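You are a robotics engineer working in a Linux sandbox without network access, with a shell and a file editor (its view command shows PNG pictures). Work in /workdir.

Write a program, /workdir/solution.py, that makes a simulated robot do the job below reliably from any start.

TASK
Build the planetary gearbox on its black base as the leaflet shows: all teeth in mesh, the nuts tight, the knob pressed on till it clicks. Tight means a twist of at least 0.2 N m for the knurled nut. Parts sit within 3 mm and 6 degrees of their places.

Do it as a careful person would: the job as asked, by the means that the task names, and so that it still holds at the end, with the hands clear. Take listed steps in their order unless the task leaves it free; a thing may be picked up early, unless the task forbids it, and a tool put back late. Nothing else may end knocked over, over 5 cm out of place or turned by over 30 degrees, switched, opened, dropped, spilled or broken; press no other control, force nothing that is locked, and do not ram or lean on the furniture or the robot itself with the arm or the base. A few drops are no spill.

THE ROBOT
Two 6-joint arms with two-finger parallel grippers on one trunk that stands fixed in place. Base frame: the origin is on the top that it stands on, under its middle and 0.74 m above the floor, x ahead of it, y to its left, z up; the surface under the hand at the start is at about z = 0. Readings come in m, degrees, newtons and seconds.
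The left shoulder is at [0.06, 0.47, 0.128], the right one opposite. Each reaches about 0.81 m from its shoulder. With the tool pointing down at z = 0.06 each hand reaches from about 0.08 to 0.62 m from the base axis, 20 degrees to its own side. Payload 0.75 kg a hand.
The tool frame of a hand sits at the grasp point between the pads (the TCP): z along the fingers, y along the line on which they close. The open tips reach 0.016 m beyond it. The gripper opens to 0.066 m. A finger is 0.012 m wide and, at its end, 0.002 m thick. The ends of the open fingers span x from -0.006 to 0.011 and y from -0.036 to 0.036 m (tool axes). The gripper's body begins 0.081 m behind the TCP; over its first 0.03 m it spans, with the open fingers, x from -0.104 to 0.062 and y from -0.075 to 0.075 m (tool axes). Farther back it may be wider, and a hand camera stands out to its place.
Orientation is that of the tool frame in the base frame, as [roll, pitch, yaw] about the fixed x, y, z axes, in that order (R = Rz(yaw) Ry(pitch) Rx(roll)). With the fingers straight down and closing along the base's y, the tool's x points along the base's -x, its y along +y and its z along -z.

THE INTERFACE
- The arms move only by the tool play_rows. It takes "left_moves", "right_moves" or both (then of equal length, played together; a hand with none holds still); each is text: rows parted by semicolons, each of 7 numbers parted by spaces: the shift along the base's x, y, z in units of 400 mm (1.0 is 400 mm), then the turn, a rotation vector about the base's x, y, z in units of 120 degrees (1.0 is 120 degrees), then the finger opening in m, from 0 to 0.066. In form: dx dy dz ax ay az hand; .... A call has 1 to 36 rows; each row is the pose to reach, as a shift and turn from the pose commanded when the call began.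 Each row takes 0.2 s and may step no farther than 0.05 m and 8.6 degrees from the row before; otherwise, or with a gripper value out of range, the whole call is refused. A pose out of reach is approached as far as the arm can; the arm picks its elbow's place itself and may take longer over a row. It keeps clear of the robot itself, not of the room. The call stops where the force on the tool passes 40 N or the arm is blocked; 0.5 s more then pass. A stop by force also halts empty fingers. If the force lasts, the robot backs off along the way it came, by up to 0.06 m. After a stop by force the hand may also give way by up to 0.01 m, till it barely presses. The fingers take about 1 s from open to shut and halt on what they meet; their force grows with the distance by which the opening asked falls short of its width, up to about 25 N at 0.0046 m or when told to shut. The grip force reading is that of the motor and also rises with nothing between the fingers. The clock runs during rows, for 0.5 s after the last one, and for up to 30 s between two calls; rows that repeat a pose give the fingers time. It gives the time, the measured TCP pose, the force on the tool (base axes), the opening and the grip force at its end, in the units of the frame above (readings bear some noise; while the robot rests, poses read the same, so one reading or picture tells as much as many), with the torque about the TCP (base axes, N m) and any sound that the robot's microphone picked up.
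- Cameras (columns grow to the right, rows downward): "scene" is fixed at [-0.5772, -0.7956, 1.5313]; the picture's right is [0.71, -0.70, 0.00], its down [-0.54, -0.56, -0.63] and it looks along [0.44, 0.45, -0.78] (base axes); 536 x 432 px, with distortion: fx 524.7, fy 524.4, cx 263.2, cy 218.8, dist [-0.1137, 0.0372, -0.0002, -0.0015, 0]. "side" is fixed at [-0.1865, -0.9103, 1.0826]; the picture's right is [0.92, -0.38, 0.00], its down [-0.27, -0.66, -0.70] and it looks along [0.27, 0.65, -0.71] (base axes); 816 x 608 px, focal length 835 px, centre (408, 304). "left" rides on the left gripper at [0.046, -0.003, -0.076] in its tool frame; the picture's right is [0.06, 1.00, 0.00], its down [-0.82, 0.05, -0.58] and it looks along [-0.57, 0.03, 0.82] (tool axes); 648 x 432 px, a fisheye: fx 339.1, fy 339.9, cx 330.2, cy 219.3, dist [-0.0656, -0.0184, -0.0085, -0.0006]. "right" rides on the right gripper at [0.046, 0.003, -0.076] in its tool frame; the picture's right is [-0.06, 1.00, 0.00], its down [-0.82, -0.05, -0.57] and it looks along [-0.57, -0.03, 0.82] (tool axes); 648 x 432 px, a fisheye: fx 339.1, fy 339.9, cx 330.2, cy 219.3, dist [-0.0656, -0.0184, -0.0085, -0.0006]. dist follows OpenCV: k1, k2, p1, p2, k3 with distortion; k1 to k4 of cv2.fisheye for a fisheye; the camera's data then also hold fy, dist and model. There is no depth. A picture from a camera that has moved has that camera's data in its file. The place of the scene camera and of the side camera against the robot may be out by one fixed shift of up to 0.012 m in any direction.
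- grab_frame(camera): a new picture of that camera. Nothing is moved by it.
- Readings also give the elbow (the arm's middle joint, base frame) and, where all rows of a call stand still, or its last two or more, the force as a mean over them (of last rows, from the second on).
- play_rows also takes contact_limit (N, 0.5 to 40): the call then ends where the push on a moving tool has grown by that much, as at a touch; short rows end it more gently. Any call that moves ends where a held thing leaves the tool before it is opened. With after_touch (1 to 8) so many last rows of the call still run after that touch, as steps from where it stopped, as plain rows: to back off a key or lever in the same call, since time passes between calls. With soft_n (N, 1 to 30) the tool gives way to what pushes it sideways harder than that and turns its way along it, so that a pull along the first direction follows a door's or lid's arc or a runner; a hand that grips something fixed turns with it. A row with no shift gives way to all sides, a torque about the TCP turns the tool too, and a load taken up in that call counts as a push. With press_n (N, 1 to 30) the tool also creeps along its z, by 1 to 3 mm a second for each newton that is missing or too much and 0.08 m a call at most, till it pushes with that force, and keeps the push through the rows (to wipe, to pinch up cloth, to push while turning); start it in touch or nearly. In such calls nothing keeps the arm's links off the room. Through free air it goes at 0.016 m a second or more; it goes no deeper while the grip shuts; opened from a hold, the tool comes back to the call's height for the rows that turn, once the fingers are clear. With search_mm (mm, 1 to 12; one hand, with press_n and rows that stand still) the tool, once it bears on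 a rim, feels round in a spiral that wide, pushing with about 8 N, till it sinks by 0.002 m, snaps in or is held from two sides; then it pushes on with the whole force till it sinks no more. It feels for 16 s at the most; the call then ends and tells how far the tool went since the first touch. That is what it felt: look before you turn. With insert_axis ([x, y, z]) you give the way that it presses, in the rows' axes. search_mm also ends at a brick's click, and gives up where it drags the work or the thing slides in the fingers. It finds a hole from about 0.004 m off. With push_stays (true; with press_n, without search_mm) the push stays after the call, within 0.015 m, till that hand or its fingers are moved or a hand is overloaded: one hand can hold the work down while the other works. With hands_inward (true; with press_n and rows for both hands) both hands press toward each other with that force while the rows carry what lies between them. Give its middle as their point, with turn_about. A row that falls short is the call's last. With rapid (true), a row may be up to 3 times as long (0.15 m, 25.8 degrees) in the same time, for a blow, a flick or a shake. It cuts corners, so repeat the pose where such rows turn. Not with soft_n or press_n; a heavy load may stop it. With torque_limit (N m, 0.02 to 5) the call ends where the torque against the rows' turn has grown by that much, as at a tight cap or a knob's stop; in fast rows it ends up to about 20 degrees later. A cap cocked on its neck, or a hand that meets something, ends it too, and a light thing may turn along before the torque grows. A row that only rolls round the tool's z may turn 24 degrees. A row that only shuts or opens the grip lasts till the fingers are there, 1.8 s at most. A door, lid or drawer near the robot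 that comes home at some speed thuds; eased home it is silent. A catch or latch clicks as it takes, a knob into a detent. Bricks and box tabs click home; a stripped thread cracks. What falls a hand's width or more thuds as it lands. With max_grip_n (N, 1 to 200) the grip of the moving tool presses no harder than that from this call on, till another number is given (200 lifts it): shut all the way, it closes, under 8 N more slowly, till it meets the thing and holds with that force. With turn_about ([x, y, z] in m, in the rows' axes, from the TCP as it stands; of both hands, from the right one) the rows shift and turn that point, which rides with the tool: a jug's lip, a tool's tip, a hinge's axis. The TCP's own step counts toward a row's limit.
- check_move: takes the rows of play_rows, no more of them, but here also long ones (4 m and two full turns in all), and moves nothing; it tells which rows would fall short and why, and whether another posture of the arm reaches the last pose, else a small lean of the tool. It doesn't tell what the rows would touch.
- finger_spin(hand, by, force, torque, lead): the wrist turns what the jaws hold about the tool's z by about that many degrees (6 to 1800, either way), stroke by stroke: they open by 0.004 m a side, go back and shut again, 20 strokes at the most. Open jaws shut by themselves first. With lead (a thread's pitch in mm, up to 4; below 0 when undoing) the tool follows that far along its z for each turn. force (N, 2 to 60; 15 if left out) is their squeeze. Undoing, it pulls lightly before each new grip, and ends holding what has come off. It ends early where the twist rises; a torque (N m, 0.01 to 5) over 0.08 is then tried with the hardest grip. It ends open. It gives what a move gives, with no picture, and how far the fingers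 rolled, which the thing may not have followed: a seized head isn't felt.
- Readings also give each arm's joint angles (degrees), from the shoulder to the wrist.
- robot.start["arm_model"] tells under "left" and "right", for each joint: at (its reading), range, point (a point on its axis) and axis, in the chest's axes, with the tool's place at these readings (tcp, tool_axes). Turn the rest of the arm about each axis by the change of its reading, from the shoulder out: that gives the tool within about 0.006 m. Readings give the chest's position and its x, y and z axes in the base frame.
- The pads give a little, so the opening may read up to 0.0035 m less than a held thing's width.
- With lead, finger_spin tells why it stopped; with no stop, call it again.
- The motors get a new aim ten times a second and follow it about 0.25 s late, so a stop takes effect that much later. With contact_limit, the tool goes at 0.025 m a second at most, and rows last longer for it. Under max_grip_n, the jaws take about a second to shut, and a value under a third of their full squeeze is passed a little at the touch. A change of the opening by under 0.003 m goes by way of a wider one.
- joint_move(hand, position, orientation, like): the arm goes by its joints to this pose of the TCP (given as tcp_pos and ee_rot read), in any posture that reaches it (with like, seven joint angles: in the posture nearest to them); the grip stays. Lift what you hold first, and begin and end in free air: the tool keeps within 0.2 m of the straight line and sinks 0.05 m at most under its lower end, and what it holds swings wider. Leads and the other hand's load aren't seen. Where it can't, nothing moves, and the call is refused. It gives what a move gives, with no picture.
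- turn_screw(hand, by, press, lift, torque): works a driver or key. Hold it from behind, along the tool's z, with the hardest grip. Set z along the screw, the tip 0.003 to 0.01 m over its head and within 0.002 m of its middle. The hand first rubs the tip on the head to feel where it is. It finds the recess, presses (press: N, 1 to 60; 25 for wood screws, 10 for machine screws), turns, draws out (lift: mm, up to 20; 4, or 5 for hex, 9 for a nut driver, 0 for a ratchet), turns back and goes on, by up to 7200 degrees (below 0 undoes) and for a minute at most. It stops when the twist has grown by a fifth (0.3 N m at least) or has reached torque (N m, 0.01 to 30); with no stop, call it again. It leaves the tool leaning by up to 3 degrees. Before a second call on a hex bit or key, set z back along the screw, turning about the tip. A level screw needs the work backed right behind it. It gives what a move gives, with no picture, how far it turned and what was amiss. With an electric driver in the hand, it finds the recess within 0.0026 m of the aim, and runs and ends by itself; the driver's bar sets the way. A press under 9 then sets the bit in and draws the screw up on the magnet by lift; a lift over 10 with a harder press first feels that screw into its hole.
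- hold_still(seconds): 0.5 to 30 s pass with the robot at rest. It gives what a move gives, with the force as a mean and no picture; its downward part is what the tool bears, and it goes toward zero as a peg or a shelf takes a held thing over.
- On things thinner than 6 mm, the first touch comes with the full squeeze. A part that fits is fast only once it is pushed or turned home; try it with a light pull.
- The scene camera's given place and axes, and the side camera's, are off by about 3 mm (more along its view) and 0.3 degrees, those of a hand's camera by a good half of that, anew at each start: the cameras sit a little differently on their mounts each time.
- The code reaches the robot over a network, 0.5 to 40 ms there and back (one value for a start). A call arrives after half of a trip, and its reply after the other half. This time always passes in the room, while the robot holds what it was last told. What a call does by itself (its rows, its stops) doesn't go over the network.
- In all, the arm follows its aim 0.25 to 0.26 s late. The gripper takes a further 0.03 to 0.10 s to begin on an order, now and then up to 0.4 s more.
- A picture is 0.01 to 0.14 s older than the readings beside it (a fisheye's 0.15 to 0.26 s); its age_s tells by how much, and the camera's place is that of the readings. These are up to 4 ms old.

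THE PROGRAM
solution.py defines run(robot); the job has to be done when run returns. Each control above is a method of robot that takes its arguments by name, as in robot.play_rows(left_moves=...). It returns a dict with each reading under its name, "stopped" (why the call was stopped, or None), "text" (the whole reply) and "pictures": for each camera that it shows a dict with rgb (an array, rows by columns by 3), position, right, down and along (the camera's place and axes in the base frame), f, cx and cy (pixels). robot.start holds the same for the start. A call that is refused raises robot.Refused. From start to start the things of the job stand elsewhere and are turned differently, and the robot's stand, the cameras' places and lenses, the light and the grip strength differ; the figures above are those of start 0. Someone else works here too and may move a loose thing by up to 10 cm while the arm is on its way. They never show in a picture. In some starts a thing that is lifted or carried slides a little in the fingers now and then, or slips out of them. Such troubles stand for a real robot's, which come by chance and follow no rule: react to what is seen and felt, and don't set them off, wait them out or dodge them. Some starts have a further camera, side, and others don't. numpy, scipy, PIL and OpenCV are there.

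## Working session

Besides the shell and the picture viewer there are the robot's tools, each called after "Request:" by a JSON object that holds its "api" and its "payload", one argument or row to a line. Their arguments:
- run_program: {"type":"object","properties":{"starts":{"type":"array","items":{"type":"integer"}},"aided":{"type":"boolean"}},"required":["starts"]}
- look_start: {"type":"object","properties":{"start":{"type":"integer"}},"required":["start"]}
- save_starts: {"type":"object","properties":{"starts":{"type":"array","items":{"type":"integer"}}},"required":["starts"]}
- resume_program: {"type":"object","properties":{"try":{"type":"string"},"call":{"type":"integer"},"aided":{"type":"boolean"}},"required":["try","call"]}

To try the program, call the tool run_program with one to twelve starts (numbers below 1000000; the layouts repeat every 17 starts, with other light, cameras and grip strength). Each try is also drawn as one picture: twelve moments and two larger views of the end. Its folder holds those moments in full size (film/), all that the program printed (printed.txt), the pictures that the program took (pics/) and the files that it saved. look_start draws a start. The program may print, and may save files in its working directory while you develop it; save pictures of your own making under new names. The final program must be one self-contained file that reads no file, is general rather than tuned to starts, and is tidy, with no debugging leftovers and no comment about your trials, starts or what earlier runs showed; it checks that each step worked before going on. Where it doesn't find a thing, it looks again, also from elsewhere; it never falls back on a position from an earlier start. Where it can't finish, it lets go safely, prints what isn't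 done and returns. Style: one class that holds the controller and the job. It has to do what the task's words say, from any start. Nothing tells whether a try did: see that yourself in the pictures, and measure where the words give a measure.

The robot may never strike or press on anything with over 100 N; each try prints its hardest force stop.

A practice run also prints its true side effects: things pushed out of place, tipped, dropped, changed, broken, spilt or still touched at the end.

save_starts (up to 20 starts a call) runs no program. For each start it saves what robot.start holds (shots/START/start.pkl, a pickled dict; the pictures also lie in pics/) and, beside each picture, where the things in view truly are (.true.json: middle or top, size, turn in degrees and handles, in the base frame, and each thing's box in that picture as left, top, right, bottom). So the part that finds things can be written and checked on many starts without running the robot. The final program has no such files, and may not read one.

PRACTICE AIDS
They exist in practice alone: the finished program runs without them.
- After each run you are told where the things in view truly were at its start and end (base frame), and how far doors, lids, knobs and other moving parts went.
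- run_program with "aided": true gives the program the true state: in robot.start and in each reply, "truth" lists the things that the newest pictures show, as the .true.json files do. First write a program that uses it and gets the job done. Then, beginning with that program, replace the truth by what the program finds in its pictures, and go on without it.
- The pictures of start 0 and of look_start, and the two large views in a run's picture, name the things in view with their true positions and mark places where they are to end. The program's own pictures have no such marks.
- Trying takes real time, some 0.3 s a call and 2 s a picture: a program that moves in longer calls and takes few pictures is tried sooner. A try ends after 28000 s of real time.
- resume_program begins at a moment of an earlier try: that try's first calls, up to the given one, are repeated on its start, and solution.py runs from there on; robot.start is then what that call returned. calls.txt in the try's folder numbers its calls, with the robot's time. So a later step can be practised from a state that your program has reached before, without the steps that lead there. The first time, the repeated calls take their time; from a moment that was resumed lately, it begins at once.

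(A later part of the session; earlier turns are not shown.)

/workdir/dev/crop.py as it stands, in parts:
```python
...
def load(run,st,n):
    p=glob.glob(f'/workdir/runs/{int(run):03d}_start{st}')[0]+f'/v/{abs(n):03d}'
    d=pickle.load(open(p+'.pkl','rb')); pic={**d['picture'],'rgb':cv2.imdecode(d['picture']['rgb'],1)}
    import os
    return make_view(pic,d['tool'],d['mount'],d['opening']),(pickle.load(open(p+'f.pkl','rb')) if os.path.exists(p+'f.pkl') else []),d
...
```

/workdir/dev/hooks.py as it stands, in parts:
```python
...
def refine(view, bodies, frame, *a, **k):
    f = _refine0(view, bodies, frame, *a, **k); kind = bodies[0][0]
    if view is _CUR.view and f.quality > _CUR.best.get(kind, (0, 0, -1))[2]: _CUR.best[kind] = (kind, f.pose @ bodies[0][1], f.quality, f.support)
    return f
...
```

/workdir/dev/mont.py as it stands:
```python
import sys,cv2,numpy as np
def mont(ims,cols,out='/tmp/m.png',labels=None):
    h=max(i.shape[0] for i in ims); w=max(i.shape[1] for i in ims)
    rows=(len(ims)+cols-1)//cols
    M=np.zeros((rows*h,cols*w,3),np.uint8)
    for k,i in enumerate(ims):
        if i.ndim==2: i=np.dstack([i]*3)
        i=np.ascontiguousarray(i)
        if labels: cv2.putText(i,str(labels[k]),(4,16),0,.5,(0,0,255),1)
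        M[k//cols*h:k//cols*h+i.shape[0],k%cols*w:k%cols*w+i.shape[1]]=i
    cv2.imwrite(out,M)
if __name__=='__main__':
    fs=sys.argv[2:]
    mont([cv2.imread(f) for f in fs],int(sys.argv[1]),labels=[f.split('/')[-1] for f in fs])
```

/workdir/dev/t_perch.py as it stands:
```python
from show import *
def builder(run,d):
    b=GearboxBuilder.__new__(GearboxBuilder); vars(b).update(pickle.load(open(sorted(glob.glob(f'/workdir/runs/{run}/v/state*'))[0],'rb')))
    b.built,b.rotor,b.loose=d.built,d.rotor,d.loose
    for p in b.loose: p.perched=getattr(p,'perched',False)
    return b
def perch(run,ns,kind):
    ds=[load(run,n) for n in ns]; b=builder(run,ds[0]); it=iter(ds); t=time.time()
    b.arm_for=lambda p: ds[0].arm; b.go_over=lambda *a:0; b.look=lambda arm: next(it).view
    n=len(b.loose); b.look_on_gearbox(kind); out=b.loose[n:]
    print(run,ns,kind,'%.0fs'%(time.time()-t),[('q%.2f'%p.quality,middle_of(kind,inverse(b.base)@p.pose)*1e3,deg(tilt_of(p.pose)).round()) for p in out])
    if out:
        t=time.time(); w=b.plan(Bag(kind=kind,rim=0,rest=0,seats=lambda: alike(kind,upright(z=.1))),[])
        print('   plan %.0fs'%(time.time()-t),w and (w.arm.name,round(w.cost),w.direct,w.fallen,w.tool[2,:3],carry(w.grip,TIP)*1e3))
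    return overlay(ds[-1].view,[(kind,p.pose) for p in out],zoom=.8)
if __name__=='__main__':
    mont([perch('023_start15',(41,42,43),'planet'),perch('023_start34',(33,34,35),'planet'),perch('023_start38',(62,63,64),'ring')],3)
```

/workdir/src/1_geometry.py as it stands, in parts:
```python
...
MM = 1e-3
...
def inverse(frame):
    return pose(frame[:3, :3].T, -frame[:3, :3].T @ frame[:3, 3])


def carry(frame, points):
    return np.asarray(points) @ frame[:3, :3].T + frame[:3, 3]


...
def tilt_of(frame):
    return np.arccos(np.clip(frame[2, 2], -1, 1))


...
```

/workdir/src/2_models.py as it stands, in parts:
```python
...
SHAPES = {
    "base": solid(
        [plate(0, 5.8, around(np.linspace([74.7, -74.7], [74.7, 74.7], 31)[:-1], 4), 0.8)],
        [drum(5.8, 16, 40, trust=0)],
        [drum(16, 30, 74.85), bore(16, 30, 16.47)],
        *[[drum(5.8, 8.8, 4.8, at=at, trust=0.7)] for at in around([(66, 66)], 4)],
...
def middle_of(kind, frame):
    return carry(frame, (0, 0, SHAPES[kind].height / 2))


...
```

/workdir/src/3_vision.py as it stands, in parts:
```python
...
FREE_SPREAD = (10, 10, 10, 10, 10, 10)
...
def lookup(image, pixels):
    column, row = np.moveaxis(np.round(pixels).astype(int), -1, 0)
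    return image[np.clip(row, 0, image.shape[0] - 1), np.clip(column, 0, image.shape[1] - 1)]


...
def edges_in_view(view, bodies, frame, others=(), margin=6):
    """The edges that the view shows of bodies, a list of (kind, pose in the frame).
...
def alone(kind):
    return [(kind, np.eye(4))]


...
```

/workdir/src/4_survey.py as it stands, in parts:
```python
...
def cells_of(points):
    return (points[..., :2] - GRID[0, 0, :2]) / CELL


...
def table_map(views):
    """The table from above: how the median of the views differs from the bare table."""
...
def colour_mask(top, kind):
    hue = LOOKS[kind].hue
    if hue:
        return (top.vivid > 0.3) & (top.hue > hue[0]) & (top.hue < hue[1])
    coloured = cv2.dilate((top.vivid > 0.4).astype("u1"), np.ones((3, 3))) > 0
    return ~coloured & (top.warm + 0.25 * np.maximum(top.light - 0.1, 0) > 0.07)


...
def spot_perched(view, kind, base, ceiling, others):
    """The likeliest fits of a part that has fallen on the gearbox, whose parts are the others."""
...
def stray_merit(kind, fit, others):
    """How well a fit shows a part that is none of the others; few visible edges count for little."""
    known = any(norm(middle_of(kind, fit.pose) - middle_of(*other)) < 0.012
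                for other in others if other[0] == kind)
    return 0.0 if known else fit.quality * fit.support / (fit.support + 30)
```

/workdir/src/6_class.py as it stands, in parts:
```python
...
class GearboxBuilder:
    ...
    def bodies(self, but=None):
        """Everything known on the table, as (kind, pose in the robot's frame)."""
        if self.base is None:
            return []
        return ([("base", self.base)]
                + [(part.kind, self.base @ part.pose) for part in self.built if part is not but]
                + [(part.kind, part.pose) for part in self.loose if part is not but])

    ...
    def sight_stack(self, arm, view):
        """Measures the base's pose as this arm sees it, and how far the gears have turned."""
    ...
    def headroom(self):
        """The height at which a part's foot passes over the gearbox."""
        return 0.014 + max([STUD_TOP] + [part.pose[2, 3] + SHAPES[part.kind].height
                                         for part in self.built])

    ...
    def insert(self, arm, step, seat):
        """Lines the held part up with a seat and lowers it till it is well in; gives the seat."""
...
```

```bash
cd /workdir && cp -r src src_bak25 && cat dev/show.py | head -60; cat dev/drops.sh; for s in 8 13 14 7 5; do echo "== $s"; dev/drops.sh runs/025_start$s 2>&1 | cut -c1-200 | head -40; done
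```

```text
# show.py run n1,n2.. [zoom|c(rop)] [cols]
exec(open('/workdir/dev/lib.py').read())
def load(run,n):
    d=Bag(**pickle.load(open(glob.glob(f'/workdir/runs/{run}/v/{n:03d}.pkl')[0],'rb'))); d.picture['rgb']=cv2.imdecode(d.picture['rgb'],1)
    d.view=make_view(d.picture,d.tool,d.mount,d.opening); f=glob.glob(f'/workdir/runs/{run}/v/{n:03d}f.pkl'); d.fits=pickle.load(open(f[0],'rb')) if f else []
    return d
if __name__=='__main__':
    ims=[];lab=[]; zoom=float(sys.argv[2]) if len(sys.argv)>2 else .8
    for spec in sys.argv[1].split():
        run,ns=spec.split(':'); run='%03d_start%s'%(int(run.split('/')[0]),run.split('/')[1])
        for n in ns.split(','):
            d=load(run,abs(int(n))); best={}
            for k,T,q in sorted(d.fits,key=lambda f:f[2]): best[k]=T
            ims.append(overlay(d.view,list(best.items()) if int(n)>0 else [],zoom=zoom)); lab.append(run[9:]+':'+n)
    mont(ims,int(sys.argv[3]) if len(sys.argv)>3 else min(3,len(ims)),labels=lab)
#!/bin/bash
awk '/DROP/{p=1} /^ fit_part/{p=0} p' $1/dev.txt | grep -E "DROP|=plan|=look_on|sight_loose|INT|=inspect|open_place|=hunt|passed its|=fingers" | sed -E 's/^ +//; s/ q \[[^]]*\]//; s/r\[[^]]*\]//; s/!! play_rows.*passed.*/STOP/; s/N \[.*//; s/=inspect.* (#[0-9]+ q[0-9.]+).*/=ins \1/' | tr '\n' ';' | sed -E 's/DROP/\nDROP/g; s/=plan/\n  /g; s/=sight_loose//g'; echo
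== 8

DROP sun 26 [1.1 3.6];!!INT fingers 572.5 the sun is not between the fingers;=ins #83 q0.28;=look_on_gearbox[9] ('#87', ['q0.56 [359.2 -22.7 54.6] t180'], [([0.341, -0.061, 0.075], -25.0, 90)]);=look_
   right cost 200 from [358.8 -29.3] lean -160 tilt176 False; #134 q0.44/268 [0.7 6.4 -8.0] z29.1 tilt179; #135 q0.26/132 [0.4 0.5 -0.8] z28.1 tilt176;!!INT pick 839.0 the sun is not where it was;=loo
   right cost 23 from [348.9 -36.2] lean -80 tilt89 False; #140 q0.47/329 [1.6 1.3 -1.2] z61.4 tilt89; #141 q0.54/371 [-0.3 -0.5 0.4] z61.8 tilt89;=fingers[1] 1.5 -> 10.9 26.7;=look_on_gearbox[9] ('#1
== 13

DROP sun 5 [2.8 -1.1];!!INT fingers 633.4 the sun is not between the fingers;=ins #87 q0.28;=look_on_gearbox[9] ('#91', ['q0.70 [361.2 -81.7 52.5] t177'], [([0.351, -0.057, 0.094], 71.0, 23)]);=look_o
== 14

DROP nut 9 [-4.0 -0.5];!!INT fingers 698.7 the nut is not between the fingers;=ins #96 q0.26;=look_on_gearbox[9] ('#100', ['q0.50 [323.3 -26.5 85.0] t63'], []);
   right cost 60 from [323.1 -33.2] lean 70 tilt63 False; #101 q0.52/89 [8.1 -1.7 6.0] z78.3 tilt67; #102 q0.51/89 [0.9 -1.9 -2.2] z75.8 tilt68;!!INT pick 774.7 the nut is not between the fingers;=loo
   right cost 1 from [441.6 -294.7] lean 0 tilt0 True; #107 q0.53/154 [0.1 -0.1 0.3] z0.3 tilt0; #108 q0.58/215 [-0.1 0.1 0.9] z1.2 tilt0;=fingers[1] 16.0 -> 24.7 29.3;=ins #113 q0.55;=ins #124 q0.54;
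DROP nut 11 [1.5 -0.5];!!INT fingers 1068.6 the nut is not between the fingers;=ins #132 q0.14;=look_on_gearbox[9] ('#136', [], [([0.265, -0.056, 0.092], -63.0, 0)]);=hunt[62] kn nu nu@180 nu@90?;
   right cost 5 from [68.6 -222.8] lean 8 tilt0 True; #157 q0.55/162 [1.3 1.0 15.9] z-0.1 tilt180;!!INT pick 1210.1 the nut has moved;
   right cost 121 from [69.8 -221.7] lean 140 tilt180 False; #159 q0.44/125 [-0.4 -0.2 -0.2] z-0.3 tilt180; #160 q0.45/172 [-0.1 0.1 -0.4] z-0.8 tilt180;=fingers[1] 16.0 -> 24.8 29.3;=open_place [532.
   left cost 133 from [477.3 58.5] lean -155 tilt180 False; #163 q0.41/119 [-2.0 0.5 -16.2] z-0.2 tilt0;!!INT pick 1277.9 the nut has moved;
   left cost 11 from [475.3 59.0] lean -8 tilt0 True; #165 q0.55/162 [1.1 -0.3 16.0] z-0.2 tilt180;!!INT pick 1295.1 the nut has moved;
   left cost 133 from [476.4 58.7] lean 140 tilt180 False; #167 q0.48/144 [0.6 0.1 -16.2] z-0.5 tilt0;!!INT pick 1319.4 the nut has moved;
   left cost 18 from [477.0 58.8] lean 16 tilt0 True; #169 q0.53/146 [-1.0 0.6 -0.0] z-0.5 tilt0; #170 q0.37/126 [0.2 -0.2 -0.4] z-0.8 tilt0;=fingers[1] 16.0 -> 22.8 32.5;=ins #179 q0.18;!!INT fit_par
== 7

DROP planet 14 [-2.3 2.9];!!INT fingers 441.1 the planet is not between the fingers;=ins #62 q0.35;=look_on_gearbox[10] ('#66', ['q0.63 [335.3 -18.2 74.1] t100'], [([0.341, -0.023, 0.069], -128.0, 100
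   right cost 45 from [328.8 -13.9] lean -55 tilt80 False; #67 q0.53/380 [2.8 2.1 -0.4] z55.8 tilt81; #68 q0.55/443 [0.1 -0.8 -0.5] z55.3 tilt80;STOP;STOP;!!INT settle 522.8 the right hand does not ge
   right cost 55 from [331.6 -12.6] lean 60 tilt80 False; #70 q0.52/313 [-2.1 1.3 0.1] z55.3 tilt81; #71 q0.51/345 [0.1 0.2 1.1] z56.4 tilt82;STOP;STOP;!!INT settle 562.6 the right hand does not get t
   right cost 63 from [329.7 -11.1] lean -80 tilt82 False; #73 q0.54/374 [0.8 -0.9 -0.7] z55.6 tilt81; #74 q0.56/397 [-0.2 -0.0 -1.0] z54.7 tilt80;STOP;STOP;!!INT settle 598.2 the right hand does not 
   right cost 77 from [330.3 -12.0] lean 80 tilt80 False; #76 q0.66/255 [-0.8 0.5 -0.9] z53.8 tilt81; #77 q0.66/312 [-0.0 -0.1 0.6] z54.4 tilt81;STOP;=fingers[1] 23.0 -> 29.1 29.0;=open_place [530.9 -
   right cost 8 from [527.1 -513.8] lean 0 tilt0 True; #80 q0.57/399 [-0.3 -0.2 1.0] z1.1 tilt0; #81 q0.58/527 [-0.4 0.1 1.2] z2.3 tilt0;=fingers[1] 23.0 -> 32.5 27.2;=ins #86 q0.62;
DROP planet 27 [-3.2 2.9];!!INT fingers 743.7 the planet is not between the fingers;=ins #94 q0.30;=look_on_gearbox[10] ('#98', ['q0.55 [337.9 -40.3 80.2] t90'], [([0.356, -0.078, 0.067], -75.0, 180),
   left cost 30 from [345.8 -39.2] lean 65 tilt90 False; #99 q0.68/251 [1.5 0.9 -1.9] z61.3 tilt90; #100 q0.64/256 [-0.0 -0.1 0.1] z61.4 tilt90;=fingers[1] 23.0 -> 32.3 27.2;=open_place [525.6 488.7 2
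   left cost 17 from [525.4 487.6] lean -16 tilt0 True; #103 q0.64/440 [1.0 0.1 -0.3] z-0.3 tilt0; #104 q0.66/579 [0.2 -0.2 -0.6] z-0.9 tilt0;=fingers[1] 23.0 -> 32.4 28.0;=ins #109 q0.71;
DROP planet 19 [0.3 -1.1];!!INT fingers 919.6 the planet is not between the fingers;=ins #114 q0.57;
DROP sun 31 [0.0 -2.2];!!INT fingers 959.5 the sun is not between the fingers;=ins #122 q0.30;=look_on_gearbox[9] ('#126', ['q0.57 [342.1 -35.7 96.0] t26'], [([0.348, -0.041, 0.092], -115.0, 29)]);
   left cost 5 from [344.1 -46.9] lean -5 tilt26 False; #127 q0.57/471 [0.6 1.2 -1.0] z63.6 tilt29; #128 q0.59/516 [0.4 -0.4 -1.0] z62.5 tilt30;=fingers[1] 1.5 -> 10.8 24.7;=open_place [146.1 -27.5 41
   right cost 1 from [144.9 -21.7] lean 0 tilt0 True; #131 q0.48/383 [-0.8 1.5 0.2] z0.2 tilt0; #132 q0.46/490 [0.1 -0.1 0.4] z0.6 tilt0;=fingers[1] 1.5 -> 10.7 26.0;=ins #138 q0.48;
DROP cover 10 [0.9 -1.4];!!INT fingers 1142.3 the cover is not between the fingers;=ins #143 q0.73;
== 5

DROP middle carrier 41 [-3.4 -0.8];!!INT fingers 395.6 the middle carrier is not between the fingers;=ins #54 q0.23;=look_on_gearbox[9] ('#58', ['q0.49 [353.4 -55.8 65.7] t26'], [([0.356, -0.045, 0.06
   right cost 3 from [345.0 -55.2] lean 5 tilt26 False; #59 q0.44/301 [-2.5 0.9 3.5] z44.2 tilt27; #60 q0.46/326 [-0.0 0.3 1.0] z44.8 tilt29;=fingers[1] 6.0 -> 16.7 32.6;=open_place [528.6 -527.2 31.5
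   right cost 3 from [556.4 -530.3] lean 0 tilt0 True; #63 q0.55/550 [0.1 0.8 0.6] z0.6 tilt0; #64 q0.56/709 [0.0 0.2 0.3] z0.9 tilt0;=fingers[1] 42.5 -> 51.9 30.9;=ins #69 q0.55;
DROP ring 13 [-1.9 -0.6];!!INT fingers 638.3 the ring is not between the fingers;=ins #94 q0.50;
DROP planet 6 [-0.2 5.3];!!INT fingers 678.0 the planet is not between the fingers;=ins #102 q0.31;=look_on_gearbox[9] ('#106', ['q0.52 [331.7 -35.1 72.1] t80'], [([0.332, -0.03, 0.067], -57.0, 81), (
   right cost 66 from [337.1 -29.3] lean -55 tilt80 False; #107 q0.56/398 [-1.6 1.1 1.2] z55.2 tilt78; #108 q0.55/439 [0.4 0.1 -0.6] z54.6 tilt79;=fingers[1] 23.0 -> 24.3 5.4;!!INT pick 758.9 the plan
   right cost 75 from [331.7 -33.5] lean -60 tilt67 False; #113 q0.57/411 [-1.0 1.2 1.4] z55.4 tilt67; #114 q0.59/479 [0.1 0.0 -0.5] z54.9 tilt68;STOP;STOP;!!INT settle 823.5 the right hand does not g
   right cost 91 from [330.8 -32.3] lean -40 tilt68 False; #116 q0.56/402 [-0.9 -0.1 -0.5] z54.4 tilt69; #117 q0.57/422 [-0.0 0.1 -0.5] z53.8 tilt69;STOP;STOP;!!INT settle 853.9 the right hand does no
   right cost 121 from [329.9 -32.2] lean -65 tilt69 False; #119 q0.56/393 [0.5 0.1 1.3] z55.1 tilt69; #120 q0.55/417 [-0.0 0.1 -0.6] z54.5 tilt69;STOP;STOP;!!INT pick 882.7 the planet is not between 
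   left cost 86 from [332.1 -35.0] lean -80 tilt66 False; #125 q0.59/392 [3.1 3.7 -3.3] z51.7 tilt66; #126 q0.58/433 [0.4 0.3 -0.4] z51.2 tilt67;STOP;STOP;!!INT settle 951.8 the left hand does not get
   left cost 147 from [335.7 -30.9] lean 80 tilt67 False; #128 q0.61/280 [1.4 -0.5 0.7] z51.6 tilt69; #129 q0.57/255 [-0.1 -0.1 -0.0] z51.6 tilt69;STOP;STOP;!!INT settle 991.4 the left hand does not g
```

```bash
cd /workdir/dev && cat lib.py | head -40; cat > t_pen.py <<'E'
from t_perch import *
import sys
from multiprocessing import Pool
def sunk(kind,frame,others):
    pts=carry(frame,SHAPES[kind].point[::3]-1.5*MM*(SHAPES[kind].normal+SHAPES[kind].other_normal)[::3]); ins=np.zeros(len(pts),bool)
    for k,f in others:
        s=SHAPES[k]; p=carry(inverse(f),pts); c=p[:,:2]/s.cell+s.half
        ins|=(p[:,2]<lookup(s.high,c))&(p[:,2]>lookup(s.low,c))
    return ins.mean()
def job(a):
    run,ns,kind=a; out=[]
    ds=[load(run,n) for n in ns]; b=builder(run,ds[0]); arm=ds[0].arm; views=[]
    for d in ds:
        view=d.view; views.insert(0,view); b.sight_stack(arm,view); view.eye=b.base@inverse(arm.base)@view.eye
    others=b.bodies()
    for i,view in enumerate(views):
        top=table_map([view]); mask=colour_mask(top,kind)&((top.light>-0.6)|(top.vivid>0.3)); eye=view.eye[:3,3]
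        for fit in spot_perched(view,kind,b.base,b.headroom(),others):
            f=sorted((refine(each,alone(kind),fit.pose,FREE_SPREAD,others) for each in views),key=lambda fit:stray_merit(kind,fit,others))[1]
            m=stray_merit(kind,f,others)
            if m>.28:
                e=edges_in_view(view,alone(kind),fit.pose,others); P=carry(fit.pose,e.point); P=P+(P.mean(0)-P)*.15
                sh=eye+(P-eye)*((eye[2]-.008)/(eye[2]-P[:,2]))[:,None]
                out.append('   v%d m%.2f sup%.0f %s t%.0f sunk%.2f col%.2f'%(i,m,f.support,(middle_of(kind,inverse(b.base)@f.pose)*1e3).round(),deg(tilt_of(f.pose)),sunk(kind,f.pose,others),lookup(mask,cells_of(sh)).mean()))
    return '\n'.join([str(a)]+out)
CASES=[('025_start8',(85,86,87),'sun'),('025_start8',(137,138,139),'sun'),('025_start8',(144,145,146),'sun'),('025_start13',(89,90,91),'sun'),('025_start14',(98,99,100),'nut'),('025_start14',(134,135,136),'nut'),('025_start7',(124,125,126),'sun'),('025_start7',(64,65,66),'planet'),('025_start5',(56,57,58),'middle carrier'),('025_start5',(104,105,106),'planet'),('023_start38',(62,63,64),'ring')]
if __name__=='__main__':
    for r in Pool(6).imap(job,CASES): print(r)
E
nproc; time python t_pen.py
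```

```text
import glob,pickle,json,time,sys
sys.path.insert(0,'/workdir/dev')
for f in sorted(glob.glob('/workdir/src/[0-9]_*.py')): exec(compile(open(f).read(),f,'exec'))
from mont import mont
np.set_printoptions(suppress=True,linewidth=200,precision=2)
cv2.setNumThreads(1)
MOUNT={'left':pose(rot_exp([-.4901,-.461,1.4599]),[.0464,-.0028,-.076]),'right':pose(rot_exp([-.469,-.4971,1.5744]),[.0464,.0028,-.076])}
def oldshots(path):
    L=pickle.load(open(glob.glob(f'/workdir/runs/{path}/log.pkl')[0],'rb')); out=[]
    for n,kw,r,c in L:
        if n=='grab_frame' and 'reading' in r and kw['camera'] in MOUNT:
            h=kw['camera']; p=r['pictures'][h]; out.append(Bag(hand=h,picture=p,tool=camera_pose(p)@inverse(MOUNT[h]),opening=r['reading'][h+'_opening'],tag=r.get('tag')))
    return out
NAMES={'bronze bush':'bush','planet gear':'planet','ring gear':'ring','sun gear':'sun','gearbox cover':'cover','knurled nut':'nut'}
def true_pose(t):
    k=NAMES.get(t['name'],t['name']); yaw=rad(t['yaw']); off={'output carrier':(7.3,0),'middle carrier':(7.3,0),'cover':(0,16.2),'ring':(0,9.1)}.get(k,(0,0))
    T=upright(*t['centre'][:2],t['foot_top_z'][0],yaw)@upright(-off[0]*MM,-off[1]*MM,0,rad(-30) if k in('ring','cover') else 0)
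    return k,T
def truth(n):
    out={}
    for f in glob.glob(f'/workdir/shots/{n%17}/pics/*.true.json'):
        for t in json.load(open(f))['things']: out[(t['name'],*t['centre'])]=true_pose(t)
    return list(out.values())
def overlay(view,items,size=None,zoom=1,others=(),flip=True):
    """items: [(kind, world pose)]"""
    uv=[draw_edges(view,edges_in_view(view,alone(k),T,[o for j,o in enumerate(items) if j!=i]+list(others)),T)[0] for i,(k,T) in enumerate(items)]
    if size and len(uv[0]):
        c=(uv[0].max(0)+uv[0].min(0))/2; zoom=size/(np.ptp(uv[0],axis=0).max()*1.15+16); o=c-size/2/zoom; dim=(size,size)
    else: o=np.zeros(2); dim=(int(648*zoom),int(432*zoom))
    im=cv2.warpAffine(np.clip(view.image[:,:,::-1],0,255).astype('u1'),np.c_[np.eye(2)*zoom,-o*zoom],dim,flags=cv2.INTER_CUBIC)
    for i,u in enumerate(uv):
        for p in (u-o)*zoom: cv2.circle(im,tuple(np.round(p*16).astype(int)),10 if zoom<1.5 else 16,[(255,0,255),(0,255,0),(0,255,255),(255,255,0)][min(i,1+i%3)],-1,cv2.LINE_AA,4)
    return np.ascontiguousarray(im[::-1,::-1]) if flip else im
2
('025_start8', (85, 86, 87), 'sun')
   v0 m0.49 sup242 [13. 24. 55.] t180 sunk0.50 col0.40
   v0 m0.47 sup354 [ -8. -12.  79.] t88 sunk0.00 col0.56
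   v0 m0.40 sup182 [ -7. -12.  81.] t92 sunk0.00 col0.59
   v2 m0.46 sup348 [ -8. -12.  79.] t88 sunk0.00 col0.39
   v2 m0.39 sup216 [ 6. 19. 79.] t92 sunk0.01 col0.58
('025_start8', (137, 138, 139), 'sun')
   v0 m0.49 sup102 [13. 24. 56.] t175 sunk0.46 col0.41
   v0 m0.49 sup370 [ -9. -13.  80.] t89 sunk0.00 col0.57
   v0 m0.40 sup200 [ -9. -10.  80.] t98 sunk0.00 col0.65
('025_start8', (144, 145, 146), 'sun')
   v0 m0.51 sup160 [10. 25. 55.] t179 sunk0.43 col0.34
   v0 m0.43 sup177 [-7. -8. 91.] t42 sunk0.00 col0.67
   v2 m0.38 sup260 [-31.  -4.  89.] t2 sunk0.43 col0.09
   v2 m0.29 sup116 [-11.   5.  60.] t89 sunk0.63 col0.10
('025_start13', (89, 90, 91), 'sun')
   v0 m0.62 sup242 [ 11. -29.  53.] t177 sunk0.74 col0.00
   v0 m0.53 sup379 [ 3. -8. 95.] t23 sunk0.00 col0.73
   v0 m0.47 sup143 [ 6.  6. 66.] t151 sunk0.13 col0.85
   v1 m0.53 sup163 [ 5.  6. 63.] t156 sunk0.16 col0.76
   v2 m0.31 sup102 [-17.  15.  49.] t148 sunk0.36 col0.02
('025_start14', (98, 99, 100), 'nut')
   v0 m0.34 sup63 [ 24. -21.  85.] t63 sunk0.03 col0.02
('025_start14', (134, 135, 136), 'nut')
   v1 m0.29 sup68 [-10. -51. 118.] t87 sunk0.00 col1.00
   v1 m0.29 sup67 [-10. -51. 118.] t87 sunk0.00 col0.97
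('025_start7', (124, 125, 126), 'sun')
   v0 m0.51 sup239 [-2.  7. 96.] t26 sunk0.01 col0.65
   v0 m0.51 sup173 [ 0. -8. 64.] t154 sunk0.12 col0.85
   v1 m0.42 sup251 [  8. -30.  87.] t2 sunk0.48 col0.08
   v2 m0.44 sup160 [  0. -10.  62.] t147 sunk0.09 col0.74
   v2 m0.35 sup198 [-30.   4.  85.] t11 sunk0.50 col0.05
('025_start7', (64, 65, 66), 'planet')
   v0 m0.55 sup206 [-8. 25. 74.] t100 sunk0.00 col0.76
   v0 m0.53 sup290 [-16.  20.  91.] t97 sunk0.00 col0.60
   v0 m0.48 sup249 [-10.  26.  73.] t92 sunk0.00 col0.94
   v0 m0.36 sup167 [-5. 34. 81.] t93 sunk0.02 col0.56
   v0 m0.33 sup94 [-5. 36. 47.] t104 sunk0.24 col0.86
   v2 m0.55 sup205 [-8. 25. 74.] t101 sunk0.00 col0.67
   v2 m0.55 sup205 [-8. 25. 74.] t101 sunk0.00 col0.68
('025_start5', (56, 57, 58), 'middle carrier')
   v0 m0.46 sup421 [ 4. -2. 66.] t26 sunk0.00 col0.95
   v2 m0.32 sup311 [ 1. -3. 73.] t27 sunk0.00 col0.95
   v2 m0.35 sup180 [-29.  -2.  39.] t171 sunk0.58 col0.16
('025_start5', (104, 105, 106), 'planet')
   v0 m0.45 sup199 [-18.  19.  72.] t100 sunk0.00 col0.67
   v0 m0.44 sup203 [-18.  19.  72.] t100 sunk0.00 col0.67
   v0 m0.46 sup263 [-18.  19.  72.] t80 sunk0.00 col0.64
   v0 m0.28 sup106 [46. 19. 72.] t57 sunk0.38 col0.00
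   v2 m0.46 sup256 [-18.  19.  72.] t80 sunk0.00 col0.50
   v2 m0.46 sup263 [-18.  19.  72.] t80 sunk0.00 col0.49
   v2 m0.44 sup190 [-17.  19.  72.] t99 sunk0.00 col0.56
   v2 m0.41 sup152 [-16.  19.  73.] t92 sunk0.00 col0.65
('023_start38', (62, 63, 64), 'ring')
   v0 m0.60 sup1169 [ -3.  -1. 106.] t8 sunk0.00 col0.61
   v1 m0.60 sup1170 [ -3.  -1. 106.] t8 sunk0.00 col0.64
   v2 m0.45 sup907 [ -3.  -1. 106.] t8 sunk0.00 col0.56
   v2 m0.31 sup49 [ 1. -2. 24.] t4 sunk0.89 col0.95
real	7m6.036s
user	13m54.523s
sys	0m0.700s
```

```bash
cd /workdir && grep -h "=get_bearings\|=hunt" runs/02[0-5]_*/dev.txt | cut -c1-230 | head -60; grep -n "'?'" dev/hooks.py | cut -c1-250
```

```text
 =get_bearings[54] ('[345.0 -48.9 0.0]r[0.0 0.0 -0.3]', ['[0.0 -0.1 0.0 -0.8 -0.3 -2.5]', '[-0.1 0.1 -0.0 0.8 1.0 2.4]'], 'bu co kn mi nu nu nu? nu? ou pl pl pl pl pl pl ri ri su')
 =hunt[62] bu co kn mi nu nu nu@50? nu@90? ou pl pl pl pl pl pl ri ri su
 =hunt[62] bu co kn mi nu nu nu? nu@50? ou pl pl pl pl pl pl ri ri su
 =hunt[61] bu co kn mi nu nu nu ou pl pl pl pl pl pl ri ri su
 =hunt[61] bu co kn mi nu nu nu? ou pl pl pl pl pl pl ri ri su@90
 =hunt[61] bu co kn mi nu nu nu? ou pl pl pl pl pl pl ri ri su
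 =get_bearings[54] ('[349.3 -54.1 0.0]r[0.0 0.0 -1.0]', ['[0.0 -0.0 -0.0 -0.9 -1.3 0.6]', '[-0.0 0.1 0.0 -1.5 0.2 1.9]'], 'bu co kn mi nu nu? nu? ou pl pl pl pl pl pl ri ri su')
 =hunt[62] bu co kn mi nu nu? nu? ou pl pl pl pl pl ri ri su
 =hunt[61] bu co kn mi nu nu? ou pl pl pl pl pl pl@90 ri ri su
 =hunt[62] bu co kn mi nu nu? nu? ou pl pl pl pl pl ri ri su
 =get_bearings[54] ('[347.0 52.9 0.0]r[0.0 0.0 0.3]', ['[0.1 -0.0 -0.0 1.2 0.1 -4.6]', '[-0.1 -0.0 -0.0 2.0 -0.0 -2.9]'], 'bu co kn mi nu nu nu ou pl pl pl pl pl pl pl? ri ri su')
 =get_bearings[57] ('[240.0 -46.9 0.0]r[0.0 0.0 0.6]', ['[-0.0 -0.6 0.0 -1.4 3.1 0.4]', '[0.1 -0.1 -0.0 0.1 0.3 0.4]'], 'bu co kn mi nu nu nu ou pl pl pl pl pl pl ri ri su')
 =get_bearings[54] ('[340.9 50.2 0.0]r[0.0 0.0 0.2]', ['[0.0 0.0 0.0 -0.0 0.5 -1.9]', '[-0.1 0.0 0.0 0.8 3.0 -5.6]'], 'bu co kn mi nu nu? nu? nu? ou pl pl pl pl pl pl ri ri su')
 =get_bearings[57] ('[356.9 -44.4 0.0]r[0.0 0.0 0.9]', ['[0.1 0.0 -0.0 1.2 -2.0 0.4]', '[-0.1 -0.0 -0.0 3.6 -4.1 1.5]'], 'bu co kn mi nu nu nu ou pl pl pl pl pl pl ri ri su')
 =get_bearings[54] ('[346.7 52.6 0.0]r[0.0 0.0 0.3]', ['[0.1 -0.1 -0.0 1.1 -0.1 -4.5]', '[-0.1 0.0 -0.0 2.1 -0.1 -3.0]'], 'bu co kn mi nu nu? nu? ou pl pl pl pl pl pl ri ri su')
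 =get_bearings[54] ('[342.8 -3.0 0.0]r[0.0 0.0 -0.2]', ['[0.2 0.0 0.0 -0.7 3.4 4.9]', '[-0.0 -0.0 -0.0 -0.0 -0.5 3.1]'], 'bu co kn mi nu nu nu? ou pl pl pl pl pl pl ri ri su')
 =get_bearings[54] ('[342.1 -3.7 0.0]r[0.0 0.0 -0.3]', ['[0.2 0.0 0.0 -0.7 3.4 5.1]', '[-0.1 0.0 -0.0 0.1 -0.3 3.1]'], 'bu co kn mi nu nu? nu? ou pl pl pl pl pl pl ri ri su?')
 =get_bearings[54] ('[344.8 -50.2 0.0]r[0.0 0.0 0.1]', ['[0.2 0.0 0.0 -3.3 2.8 2.4]', '[-0.1 -0.0 -0.1 2.6 -3.4 -2.4]'], 'bu co kn mi nu nu nu? ou pl pl pl pl pl pl ri ri su')
 =get_bearings[54] ('[346.5 52.6 0.0]r[0.0 0.0 0.2]', ['[0.1 -0.0 -0.0 1.1 0.0 -4.4]', '[-0.1 -0.0 -0.0 2.1 -0.0 -2.9]'], 'bu co kn mi nu nu nu? nu? ou pl pl pl pl pl pl ri ri su')
 =get_bearings[54] ('[341.1 50.1 0.0]r[0.0 0.0 0.1]', ['[-0.0 0.1 0.0 0.0 0.6 -1.7]', '[-0.1 0.0 0.0 0.7 3.0 -5.5]'], 'bu co kn mi nu nu? nu? ou pl pl pl pl pl pl ri ri su')
 =get_bearings[57] ('[201.7 -53.3 0.0]r[0.0 0.0 -1.0]', ['[0.0 0.0 -0.0 0.5 -2.4 1.9]', '[0.0 0.0 0.0 -2.1 0.2 -0.7]'], 'bu co kn mi nu nu nu ou pl pl pl pl pl pl ri ri su')
  =hunt[61] co kn nu nu nu pl@90? pl@90? su
  =hunt[62] co kn nu nu nu pl@90? pl@90? su
  =hunt[62] co kn nu nu nu pl@90? pl@90? su
 =get_bearings[54] ('[351.4 -48.6 0.0]r[0.0 0.0 -0.2]', ['[0.0 -0.0 -0.0 0.3 -2.0 -1.0]', '[-0.1 0.1 -0.0 0.6 -0.1 -0.4]'], 'bu co kn mi nu nu nu? ou pl pl pl pl pl pl ri ri su')
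 =get_bearings[54] ('[349.0 -49.8 0.0]r[0.0 0.0 -0.3]', ['[-0.1 -0.0 -0.0 0.8 -1.9 -1.4]', '[0.0 0.0 0.0 -0.7 1.4 -0.9]'], 'bu co kn mi nu nu nu ou pl pl pl pl pl pl ri ri su')
  =hunt[61] co kn nu nu nu? su
  =hunt[62] co kn nu nu nu? pl? su
  =hunt[62] co kn nu nu nu su
 =get_bearings[54] ('[343.4 -42.6 0.0]r[0.0 0.0 0.7]', ['[-0.1 -0.0 0.0 3.5 0.8 2.0]', '[0.0 0.1 0.0 2.3 2.4 1.4]'], 'bu co kn mi nu nu nu? ou pl pl pl pl pl pl ri ri su')
 =get_bearings[54] ('[305.1 -46.3 0.0]r[0.0 0.0 1.1]', ['[-0.3 0.1 0.0 5.1 2.0 1.7]', '[0.3 0.0 0.0 -1.2 -2.5 -1.7]'], 'bu co co kn mi nu nu nu ou pl pl pl pl pl pl ri ri su')
 =get_bearings[54] ('[341.4 -3.1 0.0]r[0.0 0.0 -0.1]', ['[0.1 0.0 0.0 -0.7 3.5 4.9]', '[-0.0 0.1 -0.0 0.2 -0.3 3.0]'], 'bu co kn mi nu nu? nu? ou pl pl pl pl pl pl ri ri su?')
 =get_bearings[54] ('[350.2 -53.0 0.0]r[0.0 0.0 -0.5]', ['[-0.0 -0.0 -0.0 -0.3 -1.5 -2.6]', '[0.0 0.1 0.0 -1.6 0.4 -1.7]'], 'bu co co? kn mi nu nu nu? ou pl pl pl pl pl pl ri ri su')
 =get_bearings[54] ('[300.0 -5.2 0.0]r[0.0 0.0 -0.8]', ['[-0.0 -0.0 -0.0 -1.3 -1.0 -1.4]', '[0.0 0.0 0.0 -3.2 0.4 0.4]'], 'bu co kn mi nu nu nu nu nu? ou pl pl pl pl pl ri ri su')
 =get_bearings[54] ('[352.2 -48.5 0.0]r[0.0 0.0 0.4]', ['[-0.1 -0.0 -0.0 0.4 -2.3 -1.9]', '[0.0 0.0 -0.0 0.7 0.0 -0.8]'], 'bu co kn mi nu nu nu? ou pl pl pl pl pl pl ri ri su')
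 =get_bearings[54] ('[345.1 -49.1 0.0]r[0.0 0.0 -0.3]', ['[0.0 -0.1 0.0 -0.7 -0.4 -2.5]', '[-0.1 0.1 -0.0 0.8 1.0 2.5]'], 'bu co kn mi nu nu nu nu? ou pl pl pl pl pl pl ri ri su')
 =get_bearings[54] ('[348.5 -50.5 0.0]r[0.0 0.0 -0.7]', ['[0.0 -0.0 -0.0 0.6 -1.7 -0.6]', '[-0.0 0.1 0.0 -0.7 1.4 -0.6]'], 'bu co kn mi nu nu? nu? ou pl pl pl pl pl pl ri ri su')
 =get_bearings[54] ('[349.5 -53.7 0.0]r[0.0 0.0 -1.0]', ['[0.1 -0.0 -0.0 -0.8 -1.3 0.6]', '[-0.0 0.1 -0.0 -1.5 0.2 1.9]'], 'bu co kn mi nu nu? nu? ou pl pl pl pl pl pl pl? ri ri su')
 =get_bearings[54] ('[344.3 -42.9 0.0]r[0.0 0.0 0.8]', ['[-0.2 0.0 0.0 3.6 0.7 1.6]', '[0.0 0.1 0.0 2.2 2.5 1.3]'], 'bu co kn mi nu nu nu? ou pl pl pl pl pl pl ri ri su')
 =get_bearings[54] ('[347.2 -47.3 0.0]r[0.0 0.0 0.5]', ['[-0.0 0.1 0.0 0.5 1.3 -3.0]', '[0.0 0.1 -0.0 1.7 -0.9 -1.0]'], 'bu co kn mi nu? nu? nu? ou pl pl pl pl pl pl ri ri su')
 =get_bearings[54] ('[350.5 -53.0 0.0]r[0.0 0.0 -0.4]', ['[-0.0 -0.0 -0.0 -0.3 -1.5 -2.7]', '[0.0 0.1 0.0 -1.6 0.4 -1.7]'], 'bu co kn mi nu nu nu? ou pl pl pl pl pl pl ri ri su')
  =hunt[71] co kn nu nu nu? su@179
  =hunt[71] co kn nu nu nu? su@176
  =hunt[71] co kn nu nu nu su@177
 =get_bearings[54] ('[299.6 -4.8 0.0]r[0.0 0.0 -0.8]', ['[0.0 -0.0 -0.0 -1.3 -0.9 -1.4]', '[0.0 0.0 0.0 -3.2 0.3 0.4]'], 'bu co kn mi nu nu nu ou pl pl pl pl pl pl ri ri su')
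  =hunt[62] kn nu nu@180 nu@90?
 =get_bearings[54] ('[351.8 -47.9 0.0]r[0.0 0.0 0.5]', ['[-0.1 -0.0 -0.0 0.4 -2.3 -2.0]', '[0.0 0.0 -0.0 0.7 0.0 -0.9]'], 'bu co kn mi nu nu nu? ou pl pl pl pl pl pl ri ri su')
 =get_bearings[54] ('[345.2 -48.9 0.0]r[0.0 0.0 -0.3]', ['[0.1 -0.0 -0.0 -0.7 -0.4 -2.5]', '[-0.1 0.1 -0.0 0.8 1.0 2.3]'], 'bu co kn mi nu nu nu nu? ou pl pl pl pl pl pl ri ri su')
 =get_bearings[54] ('[347.9 -51.1 0.0]r[0.0 0.0 -0.7]', ['[-0.0 -0.1 -0.0 0.5 -1.7 -0.6]', '[-0.0 0.1 0.0 -0.6 1.4 -0.4]'], 'bu co kn mi nu nu? nu? ou pl pl pl pl pl pl ri ri su')
 =get_bearings[54] ('[349.3 -54.1 0.0]r[0.0 0.0 -0.9]', ['[0.0 -0.0 -0.0 -0.8 -1.4 0.5]', '[0.0 0.1 -0.0 -1.5 0.2 1.9]'], 'bu co kn mi nu nu? nu? ou pl pl pl pl pl pl ri ri su')
  =hunt[62] co kn nu nu nu? pl pl pl ri su
 =get_bearings[54] ('[344.0 -42.7 0.0]r[0.0 0.0 0.8]', ['[-0.2 0.0 0.0 3.6 0.7 1.6]', '[0.1 0.1 0.0 2.2 2.5 1.3]'], 'bu co kn mi nu nu nu? ou pl pl pl pl pl pl ri ri su')
 =get_bearings[54] ('[346.7 -46.6 0.0]r[0.0 0.0 0.6]', ['[-0.0 0.0 0.0 0.5 1.4 -3.1]', '[0.0 0.1 -0.0 1.8 -0.9 -1.0]'], 'bu co kn mi nu? nu? nu? ou pl pl pl pl pl pl ri ri su')
  =hunt[71] co kn nu? nu? nu? su@179
  =hunt[71] co kn nu? nu? nu? su@176
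  =hunt[71] co kn nu? nu? nu? su@178
  =hunt[71] co kn nu? nu? nu? su@180
  =hunt[71] co kn nu? nu? nu? su@179
10:def _ls(s): return ' '.join(sorted(p.kind[:2] + ('' if tilt_of(p.pose) < .1 else '@%.0f' % deg(tilt_of(p.pose))) + ('?' if p.quality < .42 else '') for p in s.loose))
```

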